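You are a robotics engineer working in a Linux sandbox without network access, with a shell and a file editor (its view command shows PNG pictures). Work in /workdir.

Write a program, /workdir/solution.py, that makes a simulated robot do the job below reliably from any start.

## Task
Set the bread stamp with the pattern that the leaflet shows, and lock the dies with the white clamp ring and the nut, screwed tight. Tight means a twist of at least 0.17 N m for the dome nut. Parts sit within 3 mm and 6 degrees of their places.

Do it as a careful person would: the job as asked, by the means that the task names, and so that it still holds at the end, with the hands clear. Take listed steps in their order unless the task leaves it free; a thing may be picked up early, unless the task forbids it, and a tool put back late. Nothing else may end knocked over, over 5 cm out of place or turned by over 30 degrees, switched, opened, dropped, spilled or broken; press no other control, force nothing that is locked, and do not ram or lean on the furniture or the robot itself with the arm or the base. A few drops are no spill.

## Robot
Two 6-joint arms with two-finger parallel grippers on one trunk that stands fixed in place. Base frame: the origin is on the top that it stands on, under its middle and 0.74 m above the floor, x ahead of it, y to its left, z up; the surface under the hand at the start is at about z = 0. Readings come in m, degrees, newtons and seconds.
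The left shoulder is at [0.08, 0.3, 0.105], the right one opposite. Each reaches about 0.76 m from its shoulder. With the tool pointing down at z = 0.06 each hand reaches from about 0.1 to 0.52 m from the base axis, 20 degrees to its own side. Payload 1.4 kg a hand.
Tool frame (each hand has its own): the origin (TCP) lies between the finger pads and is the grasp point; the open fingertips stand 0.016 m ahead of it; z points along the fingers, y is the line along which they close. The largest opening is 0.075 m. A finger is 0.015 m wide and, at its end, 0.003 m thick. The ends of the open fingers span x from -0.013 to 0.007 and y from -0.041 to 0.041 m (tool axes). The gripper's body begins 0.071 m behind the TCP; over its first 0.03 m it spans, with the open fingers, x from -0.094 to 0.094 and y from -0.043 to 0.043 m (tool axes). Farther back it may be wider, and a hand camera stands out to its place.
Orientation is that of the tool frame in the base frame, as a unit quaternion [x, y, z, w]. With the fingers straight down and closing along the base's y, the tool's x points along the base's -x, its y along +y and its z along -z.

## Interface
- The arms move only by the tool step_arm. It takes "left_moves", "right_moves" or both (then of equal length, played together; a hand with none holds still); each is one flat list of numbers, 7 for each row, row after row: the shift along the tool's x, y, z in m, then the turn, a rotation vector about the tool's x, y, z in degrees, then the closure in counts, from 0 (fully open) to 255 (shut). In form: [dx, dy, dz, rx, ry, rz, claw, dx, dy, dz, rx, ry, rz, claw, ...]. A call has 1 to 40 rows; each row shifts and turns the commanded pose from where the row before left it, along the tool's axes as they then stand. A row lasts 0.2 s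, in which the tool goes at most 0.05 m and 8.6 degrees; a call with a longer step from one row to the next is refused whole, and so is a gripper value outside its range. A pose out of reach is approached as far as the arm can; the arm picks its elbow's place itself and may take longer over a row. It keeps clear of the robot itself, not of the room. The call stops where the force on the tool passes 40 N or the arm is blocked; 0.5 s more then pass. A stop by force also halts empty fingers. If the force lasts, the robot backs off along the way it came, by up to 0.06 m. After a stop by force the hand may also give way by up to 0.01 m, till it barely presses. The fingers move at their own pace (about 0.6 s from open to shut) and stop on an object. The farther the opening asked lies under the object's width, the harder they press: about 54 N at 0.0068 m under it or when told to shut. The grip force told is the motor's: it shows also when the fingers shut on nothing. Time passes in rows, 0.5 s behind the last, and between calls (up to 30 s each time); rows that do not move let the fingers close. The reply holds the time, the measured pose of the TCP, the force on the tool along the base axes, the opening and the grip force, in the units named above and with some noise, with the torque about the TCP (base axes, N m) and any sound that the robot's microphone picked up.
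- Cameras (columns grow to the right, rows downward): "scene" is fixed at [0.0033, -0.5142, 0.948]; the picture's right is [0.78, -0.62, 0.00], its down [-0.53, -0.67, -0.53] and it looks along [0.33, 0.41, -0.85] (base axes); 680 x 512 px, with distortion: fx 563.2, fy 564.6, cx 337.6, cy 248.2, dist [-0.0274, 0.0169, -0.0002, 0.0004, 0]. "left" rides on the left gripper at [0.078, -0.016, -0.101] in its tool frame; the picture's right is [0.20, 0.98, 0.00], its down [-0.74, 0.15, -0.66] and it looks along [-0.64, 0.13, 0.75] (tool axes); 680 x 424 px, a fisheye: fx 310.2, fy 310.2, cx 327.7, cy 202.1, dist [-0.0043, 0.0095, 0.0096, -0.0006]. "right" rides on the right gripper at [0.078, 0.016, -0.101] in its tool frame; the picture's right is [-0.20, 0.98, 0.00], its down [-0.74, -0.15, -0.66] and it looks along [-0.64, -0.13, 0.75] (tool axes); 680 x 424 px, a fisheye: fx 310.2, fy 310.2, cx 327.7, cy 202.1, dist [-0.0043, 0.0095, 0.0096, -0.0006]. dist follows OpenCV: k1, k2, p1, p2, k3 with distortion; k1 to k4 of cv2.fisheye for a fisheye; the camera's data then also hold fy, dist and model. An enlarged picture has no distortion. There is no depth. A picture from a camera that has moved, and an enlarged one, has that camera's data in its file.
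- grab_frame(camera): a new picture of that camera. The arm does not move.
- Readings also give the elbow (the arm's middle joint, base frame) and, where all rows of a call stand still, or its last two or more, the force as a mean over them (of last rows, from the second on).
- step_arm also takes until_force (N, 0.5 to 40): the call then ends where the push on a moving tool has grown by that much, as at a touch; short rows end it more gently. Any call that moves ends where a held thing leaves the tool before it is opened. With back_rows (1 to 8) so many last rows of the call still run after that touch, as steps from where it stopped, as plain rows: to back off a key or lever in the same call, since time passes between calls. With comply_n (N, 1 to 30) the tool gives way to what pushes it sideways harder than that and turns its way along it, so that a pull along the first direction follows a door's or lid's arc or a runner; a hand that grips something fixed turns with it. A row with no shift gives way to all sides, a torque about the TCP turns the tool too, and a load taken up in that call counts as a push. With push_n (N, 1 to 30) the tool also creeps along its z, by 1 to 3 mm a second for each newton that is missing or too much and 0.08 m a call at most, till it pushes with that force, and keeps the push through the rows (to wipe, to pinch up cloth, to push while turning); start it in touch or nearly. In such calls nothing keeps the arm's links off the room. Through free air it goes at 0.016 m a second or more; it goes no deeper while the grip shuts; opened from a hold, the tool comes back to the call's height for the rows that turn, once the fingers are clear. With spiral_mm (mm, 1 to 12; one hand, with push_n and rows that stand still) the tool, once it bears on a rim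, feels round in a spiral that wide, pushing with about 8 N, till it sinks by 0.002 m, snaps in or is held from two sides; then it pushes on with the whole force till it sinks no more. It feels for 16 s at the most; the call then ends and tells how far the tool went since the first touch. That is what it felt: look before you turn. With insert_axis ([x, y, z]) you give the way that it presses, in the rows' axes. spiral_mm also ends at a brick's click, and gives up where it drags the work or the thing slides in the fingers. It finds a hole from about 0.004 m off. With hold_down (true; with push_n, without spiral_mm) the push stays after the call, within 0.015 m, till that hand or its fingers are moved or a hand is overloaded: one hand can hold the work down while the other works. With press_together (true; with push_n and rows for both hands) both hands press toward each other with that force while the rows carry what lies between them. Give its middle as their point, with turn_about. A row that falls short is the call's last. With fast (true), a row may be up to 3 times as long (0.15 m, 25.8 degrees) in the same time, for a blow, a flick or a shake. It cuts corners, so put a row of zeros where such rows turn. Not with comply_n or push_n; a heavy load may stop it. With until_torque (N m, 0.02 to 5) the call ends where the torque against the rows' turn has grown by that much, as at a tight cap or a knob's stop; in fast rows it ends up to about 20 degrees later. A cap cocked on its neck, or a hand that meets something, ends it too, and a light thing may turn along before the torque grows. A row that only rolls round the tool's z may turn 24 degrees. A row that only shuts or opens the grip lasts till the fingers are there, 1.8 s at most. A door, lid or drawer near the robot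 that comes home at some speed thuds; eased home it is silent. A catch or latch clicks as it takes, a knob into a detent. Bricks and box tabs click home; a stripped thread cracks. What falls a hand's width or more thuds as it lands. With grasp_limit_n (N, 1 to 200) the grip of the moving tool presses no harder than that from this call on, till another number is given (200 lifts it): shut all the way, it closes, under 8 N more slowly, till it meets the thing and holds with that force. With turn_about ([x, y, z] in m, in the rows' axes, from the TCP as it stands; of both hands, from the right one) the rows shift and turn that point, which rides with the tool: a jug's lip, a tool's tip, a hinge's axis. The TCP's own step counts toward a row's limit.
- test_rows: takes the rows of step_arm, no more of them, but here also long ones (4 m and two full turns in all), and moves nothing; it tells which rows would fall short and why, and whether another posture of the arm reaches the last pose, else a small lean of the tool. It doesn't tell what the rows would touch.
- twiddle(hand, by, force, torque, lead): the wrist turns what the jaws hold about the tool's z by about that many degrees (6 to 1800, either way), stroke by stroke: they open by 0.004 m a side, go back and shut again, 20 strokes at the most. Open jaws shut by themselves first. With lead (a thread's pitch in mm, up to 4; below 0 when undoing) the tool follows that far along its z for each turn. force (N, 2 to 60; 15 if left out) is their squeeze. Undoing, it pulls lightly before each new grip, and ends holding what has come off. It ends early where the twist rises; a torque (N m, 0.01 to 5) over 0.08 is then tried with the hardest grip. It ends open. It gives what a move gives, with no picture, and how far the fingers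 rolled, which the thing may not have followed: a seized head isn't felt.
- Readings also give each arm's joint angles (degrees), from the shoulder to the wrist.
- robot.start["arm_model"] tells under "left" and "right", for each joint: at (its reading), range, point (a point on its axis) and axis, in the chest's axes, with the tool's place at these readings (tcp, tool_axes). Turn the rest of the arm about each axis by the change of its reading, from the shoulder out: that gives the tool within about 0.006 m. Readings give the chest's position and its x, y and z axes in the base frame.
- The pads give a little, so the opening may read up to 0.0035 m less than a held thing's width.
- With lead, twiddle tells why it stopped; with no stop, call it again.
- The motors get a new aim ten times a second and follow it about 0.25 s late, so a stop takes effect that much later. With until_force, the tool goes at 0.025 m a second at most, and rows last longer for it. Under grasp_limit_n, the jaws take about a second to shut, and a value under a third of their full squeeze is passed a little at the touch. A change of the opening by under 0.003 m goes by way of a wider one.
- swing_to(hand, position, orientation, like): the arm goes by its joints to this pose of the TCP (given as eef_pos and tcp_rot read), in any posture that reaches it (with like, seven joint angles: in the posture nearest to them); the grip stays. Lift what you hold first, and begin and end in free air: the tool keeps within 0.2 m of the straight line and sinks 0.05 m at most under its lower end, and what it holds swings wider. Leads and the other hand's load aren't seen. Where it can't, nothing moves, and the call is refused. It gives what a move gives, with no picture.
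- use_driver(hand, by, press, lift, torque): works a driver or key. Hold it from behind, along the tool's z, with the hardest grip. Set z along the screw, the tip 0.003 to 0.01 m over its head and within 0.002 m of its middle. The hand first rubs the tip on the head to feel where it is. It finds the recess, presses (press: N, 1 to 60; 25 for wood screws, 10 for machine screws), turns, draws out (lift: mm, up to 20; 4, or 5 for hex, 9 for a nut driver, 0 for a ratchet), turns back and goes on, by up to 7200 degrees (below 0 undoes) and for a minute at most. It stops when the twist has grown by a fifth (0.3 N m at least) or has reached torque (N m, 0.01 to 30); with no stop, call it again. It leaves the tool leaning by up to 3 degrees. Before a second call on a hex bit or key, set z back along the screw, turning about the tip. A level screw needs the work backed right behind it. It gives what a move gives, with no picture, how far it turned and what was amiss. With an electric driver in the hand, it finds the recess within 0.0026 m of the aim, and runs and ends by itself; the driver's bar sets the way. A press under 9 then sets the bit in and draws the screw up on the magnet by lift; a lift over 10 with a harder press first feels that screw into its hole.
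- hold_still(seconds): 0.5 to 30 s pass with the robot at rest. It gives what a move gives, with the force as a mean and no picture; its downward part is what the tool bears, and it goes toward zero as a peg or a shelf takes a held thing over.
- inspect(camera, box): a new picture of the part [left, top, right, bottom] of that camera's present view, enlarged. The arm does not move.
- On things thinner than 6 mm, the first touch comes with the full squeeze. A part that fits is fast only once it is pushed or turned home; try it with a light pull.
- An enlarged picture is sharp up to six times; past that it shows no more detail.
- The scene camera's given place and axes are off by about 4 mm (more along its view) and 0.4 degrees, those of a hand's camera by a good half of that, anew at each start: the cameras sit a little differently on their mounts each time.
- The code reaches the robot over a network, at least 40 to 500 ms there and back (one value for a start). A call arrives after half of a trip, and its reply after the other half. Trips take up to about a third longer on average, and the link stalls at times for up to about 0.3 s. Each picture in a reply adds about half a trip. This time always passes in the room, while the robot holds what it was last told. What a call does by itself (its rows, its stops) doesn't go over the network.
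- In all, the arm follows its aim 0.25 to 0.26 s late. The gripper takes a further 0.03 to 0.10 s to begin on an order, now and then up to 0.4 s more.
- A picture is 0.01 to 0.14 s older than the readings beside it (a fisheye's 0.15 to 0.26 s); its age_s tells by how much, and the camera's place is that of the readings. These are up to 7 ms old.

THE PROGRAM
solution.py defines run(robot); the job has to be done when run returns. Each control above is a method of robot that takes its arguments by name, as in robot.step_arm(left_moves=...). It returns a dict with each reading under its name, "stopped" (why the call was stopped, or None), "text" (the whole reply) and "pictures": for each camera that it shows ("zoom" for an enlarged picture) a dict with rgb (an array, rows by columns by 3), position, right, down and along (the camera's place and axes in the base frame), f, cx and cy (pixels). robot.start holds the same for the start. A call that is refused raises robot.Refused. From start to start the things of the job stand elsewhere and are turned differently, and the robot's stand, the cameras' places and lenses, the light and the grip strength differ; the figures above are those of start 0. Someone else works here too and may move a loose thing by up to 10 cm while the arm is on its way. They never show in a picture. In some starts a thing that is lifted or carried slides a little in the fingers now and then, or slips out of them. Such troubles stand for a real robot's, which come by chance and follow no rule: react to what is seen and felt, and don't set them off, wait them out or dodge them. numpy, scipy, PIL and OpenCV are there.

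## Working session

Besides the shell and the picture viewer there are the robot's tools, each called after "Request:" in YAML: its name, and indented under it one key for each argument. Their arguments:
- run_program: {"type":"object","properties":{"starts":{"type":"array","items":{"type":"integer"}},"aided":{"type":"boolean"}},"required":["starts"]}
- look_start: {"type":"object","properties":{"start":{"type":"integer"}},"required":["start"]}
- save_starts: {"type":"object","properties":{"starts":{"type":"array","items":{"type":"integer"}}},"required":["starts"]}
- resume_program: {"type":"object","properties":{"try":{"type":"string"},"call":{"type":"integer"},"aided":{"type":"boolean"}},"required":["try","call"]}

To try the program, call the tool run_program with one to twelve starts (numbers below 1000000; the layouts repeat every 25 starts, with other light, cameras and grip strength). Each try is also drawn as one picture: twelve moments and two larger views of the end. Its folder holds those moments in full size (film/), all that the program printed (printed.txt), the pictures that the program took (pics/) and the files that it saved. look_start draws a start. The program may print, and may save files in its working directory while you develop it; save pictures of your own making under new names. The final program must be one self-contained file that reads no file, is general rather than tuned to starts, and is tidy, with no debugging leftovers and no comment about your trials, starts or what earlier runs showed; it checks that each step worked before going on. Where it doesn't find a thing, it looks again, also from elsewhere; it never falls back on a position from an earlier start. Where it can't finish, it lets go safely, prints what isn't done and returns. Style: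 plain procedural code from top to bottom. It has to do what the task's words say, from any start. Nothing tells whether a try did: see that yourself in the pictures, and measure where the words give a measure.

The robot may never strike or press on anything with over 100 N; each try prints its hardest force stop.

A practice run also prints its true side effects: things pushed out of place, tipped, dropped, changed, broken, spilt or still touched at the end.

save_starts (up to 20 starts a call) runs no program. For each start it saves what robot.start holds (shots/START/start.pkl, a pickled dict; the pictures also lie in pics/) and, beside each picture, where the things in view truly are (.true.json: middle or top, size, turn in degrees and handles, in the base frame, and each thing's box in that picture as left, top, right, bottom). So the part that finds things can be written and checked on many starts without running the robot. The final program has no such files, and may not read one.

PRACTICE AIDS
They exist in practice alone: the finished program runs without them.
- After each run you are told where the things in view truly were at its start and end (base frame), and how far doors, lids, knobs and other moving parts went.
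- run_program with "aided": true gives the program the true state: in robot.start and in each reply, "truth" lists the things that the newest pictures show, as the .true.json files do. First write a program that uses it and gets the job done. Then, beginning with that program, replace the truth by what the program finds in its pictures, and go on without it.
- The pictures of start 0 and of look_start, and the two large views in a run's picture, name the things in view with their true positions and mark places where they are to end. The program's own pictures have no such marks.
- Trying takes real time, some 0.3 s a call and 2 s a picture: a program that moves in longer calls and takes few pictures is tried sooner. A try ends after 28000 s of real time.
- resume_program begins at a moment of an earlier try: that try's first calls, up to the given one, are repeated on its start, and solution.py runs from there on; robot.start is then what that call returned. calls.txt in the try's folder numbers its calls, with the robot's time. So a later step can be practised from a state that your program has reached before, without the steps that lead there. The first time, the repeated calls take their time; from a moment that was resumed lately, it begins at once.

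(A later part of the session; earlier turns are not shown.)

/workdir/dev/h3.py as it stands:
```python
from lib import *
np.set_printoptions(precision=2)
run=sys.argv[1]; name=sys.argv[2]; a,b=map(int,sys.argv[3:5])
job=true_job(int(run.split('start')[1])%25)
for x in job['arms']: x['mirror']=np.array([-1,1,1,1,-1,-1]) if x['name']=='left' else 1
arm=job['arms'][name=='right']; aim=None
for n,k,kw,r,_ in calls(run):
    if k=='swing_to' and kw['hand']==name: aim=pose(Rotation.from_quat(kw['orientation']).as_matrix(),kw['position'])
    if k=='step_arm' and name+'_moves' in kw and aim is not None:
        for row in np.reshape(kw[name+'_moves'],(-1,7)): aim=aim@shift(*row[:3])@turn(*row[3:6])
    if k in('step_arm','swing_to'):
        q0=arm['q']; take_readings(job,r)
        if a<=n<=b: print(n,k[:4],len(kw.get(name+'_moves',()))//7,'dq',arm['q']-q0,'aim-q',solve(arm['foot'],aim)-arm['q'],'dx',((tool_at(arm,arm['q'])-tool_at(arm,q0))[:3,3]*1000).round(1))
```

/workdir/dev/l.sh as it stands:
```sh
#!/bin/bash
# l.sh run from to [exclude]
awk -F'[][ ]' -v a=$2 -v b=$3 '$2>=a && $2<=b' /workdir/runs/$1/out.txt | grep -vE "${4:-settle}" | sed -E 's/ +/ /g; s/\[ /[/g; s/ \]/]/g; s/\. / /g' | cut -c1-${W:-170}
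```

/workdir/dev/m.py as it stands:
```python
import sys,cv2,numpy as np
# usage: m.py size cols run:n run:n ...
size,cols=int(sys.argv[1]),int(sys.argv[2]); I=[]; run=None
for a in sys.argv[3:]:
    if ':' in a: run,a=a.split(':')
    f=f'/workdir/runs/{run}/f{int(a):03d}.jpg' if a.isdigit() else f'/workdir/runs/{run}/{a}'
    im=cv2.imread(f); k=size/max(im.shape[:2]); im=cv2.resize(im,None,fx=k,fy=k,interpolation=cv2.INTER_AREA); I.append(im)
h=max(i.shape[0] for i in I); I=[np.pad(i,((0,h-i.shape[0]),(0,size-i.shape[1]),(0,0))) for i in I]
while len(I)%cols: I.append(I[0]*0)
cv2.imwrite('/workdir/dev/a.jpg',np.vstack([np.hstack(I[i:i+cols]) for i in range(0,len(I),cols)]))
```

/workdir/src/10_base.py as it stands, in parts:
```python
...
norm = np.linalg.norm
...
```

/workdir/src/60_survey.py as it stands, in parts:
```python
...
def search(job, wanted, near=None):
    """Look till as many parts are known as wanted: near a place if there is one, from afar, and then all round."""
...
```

```bash
cd /workdir/dev && A=""; for s in 300 301 307 309 314 322; do grep -B3 LOST ../runs/025_start$s/out.txt | grep -E "fit#|closed" | cut -c1-110 | sed "s/^/$s /"; for n in $(awk '/fit#/{n=$3} /LOST/{print n}' ../runs/025_start$s/out.txt | tr -d 'fit#'); do A="$A 025_start$s:$n"; done; done; python m.py 400 4 $A
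```

```text
300 [144 183s]  fit#53 sun die 0.01 [  10.8   27.7    4.  -158.8] 0.04 4.01
301 [197 229s]  fit#66 sun die 0.64 [14.3  3.3 -1.1  0.7] 1.1 -1.56
301 [200 232s]  fit#67 sun die 0.47 [-4.2  2.8 -5.1 -0.1] 1.29 -6.14
301 [333 402s]  fit#107 clamp ring 0.33 [13.   5.4  5.8  1.9] 0.58 5.62
307 [111 172s]  fit#44 leaf die 0.37 [ -1.1 -17.7   0.2  -1.2] 2.32 -0.62
307 [128 208s] closed 0.0 14.0
307 [347 537s]  fit#120 nut 0.03 [-1.2 -1.3 -1.3 -0. ] 0.03 -1.28
309 [374 467s]  fit#126 nut 0.0 [-0.   0.1  0.1 -0. ] 0.01 0.08
314 [270 303s]  fit#94 nut 0.0 [-0.  0.  0.  0.] 0.0 0.0
322 [81 95s]  fit#33 leaf die 0.0 [ -0.8 -35.9 -10.5  20.9] 0.01 -10.47
322 [182 223s]  fit#65 sun die 0.49 [-13.7   3.2  -4.5 135.1] 0.52 -4.73
```

View /workdir/dev/a.jpg

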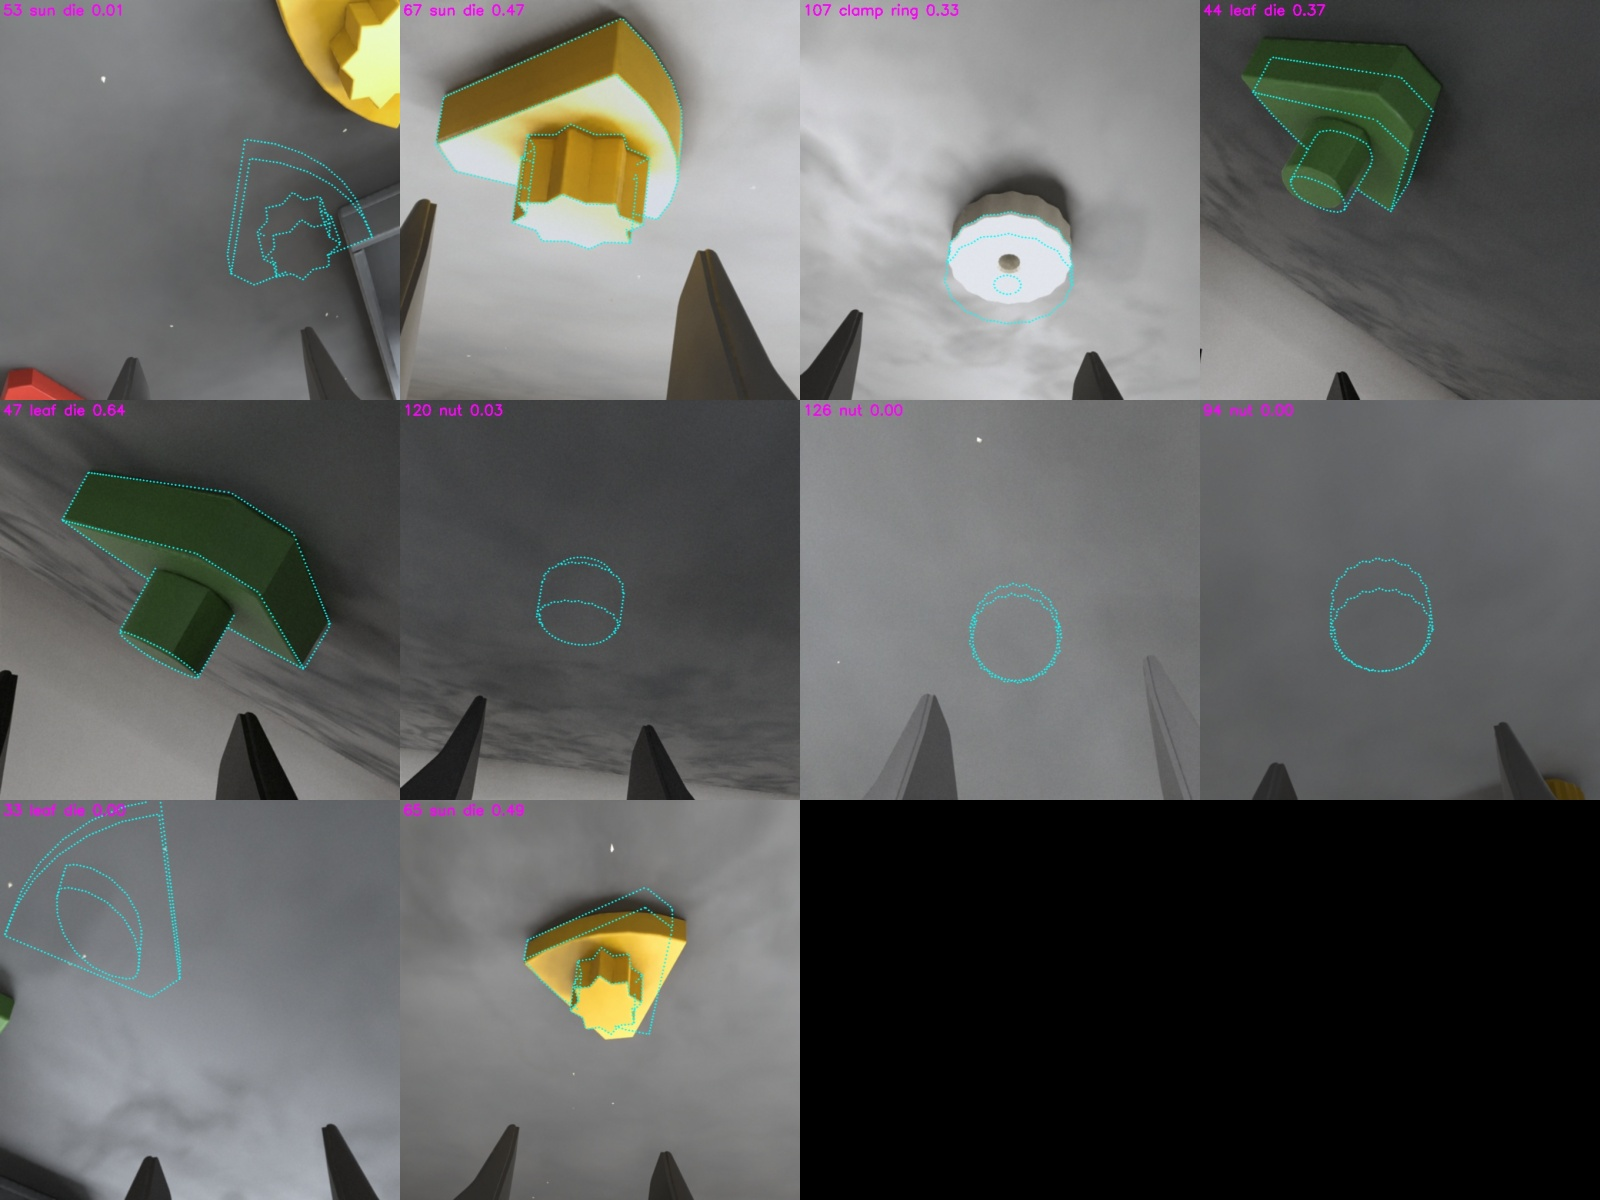

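```bash
cd /workdir/dev && bash l.sh 025_start307 112 152 | cut -c1-150; python m.py 400 4 025_start307:46 025_start307:48 025_start307:50 025_start307:51
```

```text
[112 174s] LOST leaf die [748.3 107.2 0.]
[117 179s] fit#45 scan leaf die 0.88 [737.5 87.4 3.3] -8.73 0.83 2.93 1.0 277 277
[117 179s] PLAN leaf die 3 left 30.11 lean 60.13 [741.1 88.3 0.] 0.0 relay
[121 193s] fit#46 leaf die 0.85 [-2 -0.3 6.1 0.1] 1.7 5.42
[124 199s] fit#47 leaf die 0.64 [-2.6 -1.4 -3.1 1.4] 1.68 2.31
[127 206s] at grasp [0.5 0 -3.2 0.6] [-0.1 -0.8 0.6]
[128 208s] closed 0.0 14.0
[131 213s] LOST leaf die [742.6 84.7 0.]
[136 218s] fit#48 scan leaf die 0.91 [736.9 78.7 -0.4] -11.51 0.55 -0.61 1.0 274 274
[136 218s] PLAN leaf die 3 left 30.82 lean 56.47 [736.4 78.8 0.] 0.0 relay
[140 230s] fit#49 leaf die 0.8 [-1.1 -0.1 2.1 0.1] 0.62 1.85
[143 237s] fit#50 leaf die 0.74 [-2.6 -3.3 -0.1 -0.6] 0.6 0.9
[146 244s] at grasp [-0.3 -0.5 0.9 0.] [-1.5 1.7 -1.1]
[147 245s] closed 13.3 15.0
[149 247s] fit#51 held leaf die 0.69 [-0.5 -3.5 2.8] [-2.8 -4.5 -11.7]
[151 255s] landing [160 -80 0.] 0.0 True
[152 255s] fit#52 held leaf die 0.72 [-0.5 -0.3 1.8] [1 -0.2 -2.4]
```

View /workdir/dev/a.jpg

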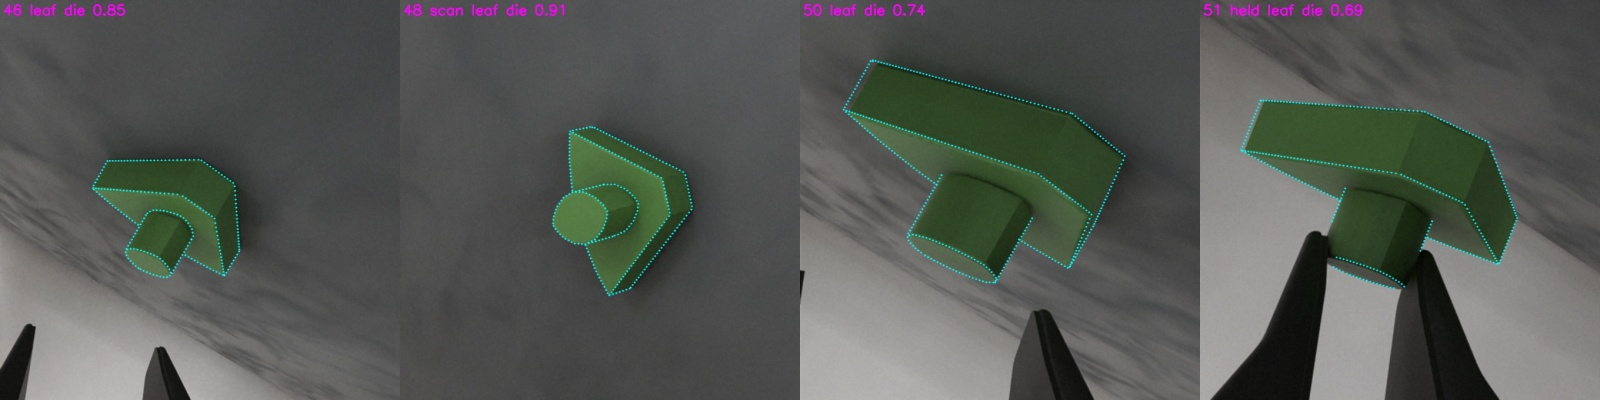

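```bash
cd /workdir/dev && python h3.py 025_start307 left 120 147 | cut -c1-130; cat > h7.py <<'EOF'
from lib import *
import re
R=[]
for d in sorted(sum((glob.glob(f'/workdir/runs/{p}_*') for p in sys.argv[1:]),[])):
    for l in open(d+'/out.txt'):
        m=re.search(r'PLAN .* (left|right) \S+ lean (\S+) \[([^\]]*)\] (\S+)',l)
        if m: reach=norm(np.array(m.group(3).split(),float)[:2]-[60,300 if m.group(1)=='left' else -300]); tilt=float(m.group(4))
        m=re.search(r'at grasp \[([^\]]*)\] \[([^\]]*)\]',l)
        if m and tilt<30: R.append([reach,*map(float,m.group(1).split()),*map(float,m.group(2).split())])
R=np.array(R)
for lo,hi in((0,300),(300,400),(400,500),(500,580),(580,640),(640,800)):
    s=(R[:,0]>=lo)&(R[:,0]<hi); print(lo,hi,s.sum(),'z',np.percentile(R[s,3],[0,5,50,95,100]),'xy',np.percentile(norm(R[s,1:3],axis=1),[50,95,100]))
EOF
python h7.py 019 020 021 025
```

```text
120 swin 0 dq [ 0.01 -0.1   1.48 -1.52  0.49  1.3 ] aim-q [ 0.02 -0.32 -0.1  -0.52  0.34  0.41] dx [-0.6 -0.2 -5.5]
122 step 2 dq [-0.19 -1.82  5.74 -4.86 -0.09  0.4 ] aim-q [-0.02 -0.4  -0.29 -0.41 -0.01  0.67] dx [-3.6 -0.8 -6.7]
123 step 4 dq [ 0.04  0.86  0.58 -0.51  0.02 -0.  ] aim-q [ 0.01  0.84 -1.02  0.65  0.14  0.4 ] dx [ -1.2   0.7 -12.9]
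125 step 1 dq [ 0.01  0.3   0.38 -0.02  0.09 -1.3 ] aim-q [ 0.02  0.48 -0.28  0.28  0.5  -0.75] dx [-1.7 -0.7 -6. ]
126 step 1 dq [-0.11  0.    0.22  0.02 -0.1  -0.3 ] aim-q [ 0.13  0.48 -0.5   0.26  0.59 -0.45] dx [-1.1 -1.  -1.7]
127 step 2 dq [ 0.01  0.01  0.01  0.   -0.    0.  ] aim-q [ 0.05  0.55 -0.45  0.04  0.18 -0.13] dx [-0.   0.1 -0.2]
128 step 1 dq [ 0.01  0.    0.61 -1.19 -0.1  -0.1 ] aim-q [ 0.04  0.54 -1.06  1.23  0.28 -0.03] dx [ 1.1 -0.  -0.7]
129 step 6 dq [-0.09 -2.75 -0.57  0.31 -0.    0.1 ] aim-q [ 0.1  -0.07 -0.5   0.05  0.09 -0.11] dx [ 3.  -1.8 35.9]
130 step 1 dq [ 0.02  0.06  0.02 -0.05 -0.01 -0.1 ] aim-q [ 0.09 -0.12 -0.52  0.11  0.1  -0.01] dx [ 0.1  0.1 -0.6]
131 step 6 dq [ 0.02 -3.13 -0.45  0.06  0.01  0.1 ] aim-q [ 0.02 -0.51 -0.1  -0.02  0.02 -0.11] dx [ 1.8 -0.2 40.5]
132 step 1 dq [ 0.03 -0.18  0.26 -0.04  0.01 -0.01] aim-q [-0.01 -0.33 -0.35  0.03  0.01 -0.1 ] dx [-0.4  0.5  0.3]
133 step 8 dq [  8.75 -12.89  11.99  25.49  22.79 -36.2 ] aim-q [ 0.22 -0.16  0.18  1.04  1.32 -1.32] dx [-102.    38.6   10.8]
134 swin 0 dq [ 0.14  0.02  0.12  0.71  0.59 -0.8 ] aim-q [ 0.07 -0.18  0.06  0.34  0.73 -0.53] dx [-2.6  0.1 -1.2]
137 step 1 dq [ 0.08  0.   -0.01 -0.01  0.2  -0.2 ] aim-q [-0.01 -0.18  0.07  0.35  0.53 -0.33] dx [0.1 0.3 0.5]
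138 step 7 dq [-11.83  20.92 -25.56 -11.18 -32.78  29.1 ] aim-q [-0.13  0.44 -0.65 -0.76 -1.73  1.41] dx [ 99.1 -51.9 -50.9]
139 swin 0 dq [-0.04  0.06 -0.19 -0.27 -0.81  0.71] aim-q [-0.09  0.35 -0.39 -0.52 -0.91  0.7 ] dx [1.8 1.8 1.4]
141 step 3 dq [-0.23  0.05  3.21 -2.51 -1.19  0.8 ] aim-q [-0.07 -0.15 -0.54 -0.46 -0.47  0.55] dx [ -1.5   1.7 -17.3]
142 step 4 dq [-0.07  1.77 -1.31  0.1   0.02 -0.  ] aim-q [ 0.08  0.07  0.57 -0.09 -0.12  0.09] dx [  1.4  -1.4 -11.3]
144 step 1 dq [-0.03 -0.13  0.7   0.22  0.48  0.01] aim-q [ 0.09 -0.23 -0.27  0.74  0.64  0.03] dx [-3.  -0.9 -4.5]
145 step 1 dq [ 0.01 -0.11  0.26 -0.04  0.1  -0.  ] aim-q [ 0.08 -0.12 -0.53  0.77  0.54  0.03] dx [-0.6  0.  -0.6]
146 step 2 dq [-0.05  0.13  0.75 -0.75 -0.09  0.  ] aim-q [ 0.08  0.52 -1.3   0.99  0.26  0.  ] dx [-0.4 -0.2 -4.9]
147 step 1 dq [-0.02 -0.12  0.27 -0.82 -0.1  -0.  ] aim-q [ 0.1   0.64 -1.57  1.81  0.35  0.01] dx [ 1.6 -0.5  2.1]
0 300 121 z [-5.3 -0.8 -0.1  0.8  2.2] xy [0.9 2.2 3.2]
300 400 166 z [-2.6 -1.2 -0.3  1.1  1.7] xy [1.  2.3 3.4]
400 500 113 z [-5.2 -2.2 -0.1  1.1  2.2] xy [1.2 3.4 6.4]
500 580 47 z [-5.7 -2.6 -0.8  3.   4.5] xy [1.7 4.1 6.5]
580 640 9 z [-3.8 -3.3  0.1  5.8  8.6] xy [1.3 4.3 5.5]
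640 800 11 z [-7.  -5.1  0.2  4.3  4.9] xy [1.9 3.1 3.1]
```

```bash
cd /workdir && ls src dev && wc -l src/*.py && cat build.sh
```

```text
dev:
a.jpg
a.png
a8.py
a8b.py
a8c.py
a9.py
b.jpg
c.py
col.py
e.py
e1.py
e2.py
e3.py
e4.py
e5.py
e6.py
e7.py
e8.py
e9.py
eA.py
eB.py
eC.py
eD.py
eE.py
ed.py
ev.sh
ex.py
f1.py
f2.py
g1.py
g2.py
g2a.txt
g2b.txt
g3.py
geo.py
h1.py
h2.py
h3.py
h4.py
h5.py
h6.py
h7.py
k1.py
kin.py
l.sh
leaf0.py
leaflet.png
lib.py
m.py
m0.jpg
m1.jpg
m2.jpg
m3.jpg
mont.py
n1.py
n2.py
n3.py
obs_head.pkl
obs_obj.pkl
p1.py
p2.py
p3.py
p4.py
p5.py
par.py
reach.py
s.sh
s1.py
s2.py
s3.py
snap
sv.py
t1.py
t2.py
trace.py
w.py
w2.py
w3.py
w4.py
w5.py
w6.py

src:
10_base.py
20_shape_tools.py
25_shapes.py
30_fit.py
40_arm.py
50_motion.py
55_look.py
60_survey.py
70_plan.py
80_work.py
90_run.py
   71 src/10_base.py
   37 src/20_shape_tools.py
   70 src/25_shapes.py
  196 src/30_fit.py
  208 src/40_arm.py
  134 src/50_motion.py
  255 src/55_look.py
  372 src/60_survey.py
  205 src/70_plan.py
  275 src/80_work.py
   73 src/90_run.py
 1896 total
#!/bin/bash
# build.sh dev | final
cd /workdir
if [ "$1" = final ]; then cat src/*.py | grep -vE '^\s*(trace(_fit|_move)?\(|robot = trace_robot)' > solution.py
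else cat dev/trace.py src/*.py $2 > solution.py; fi
python -m py_compile solution.py && wc -l solution.py
```

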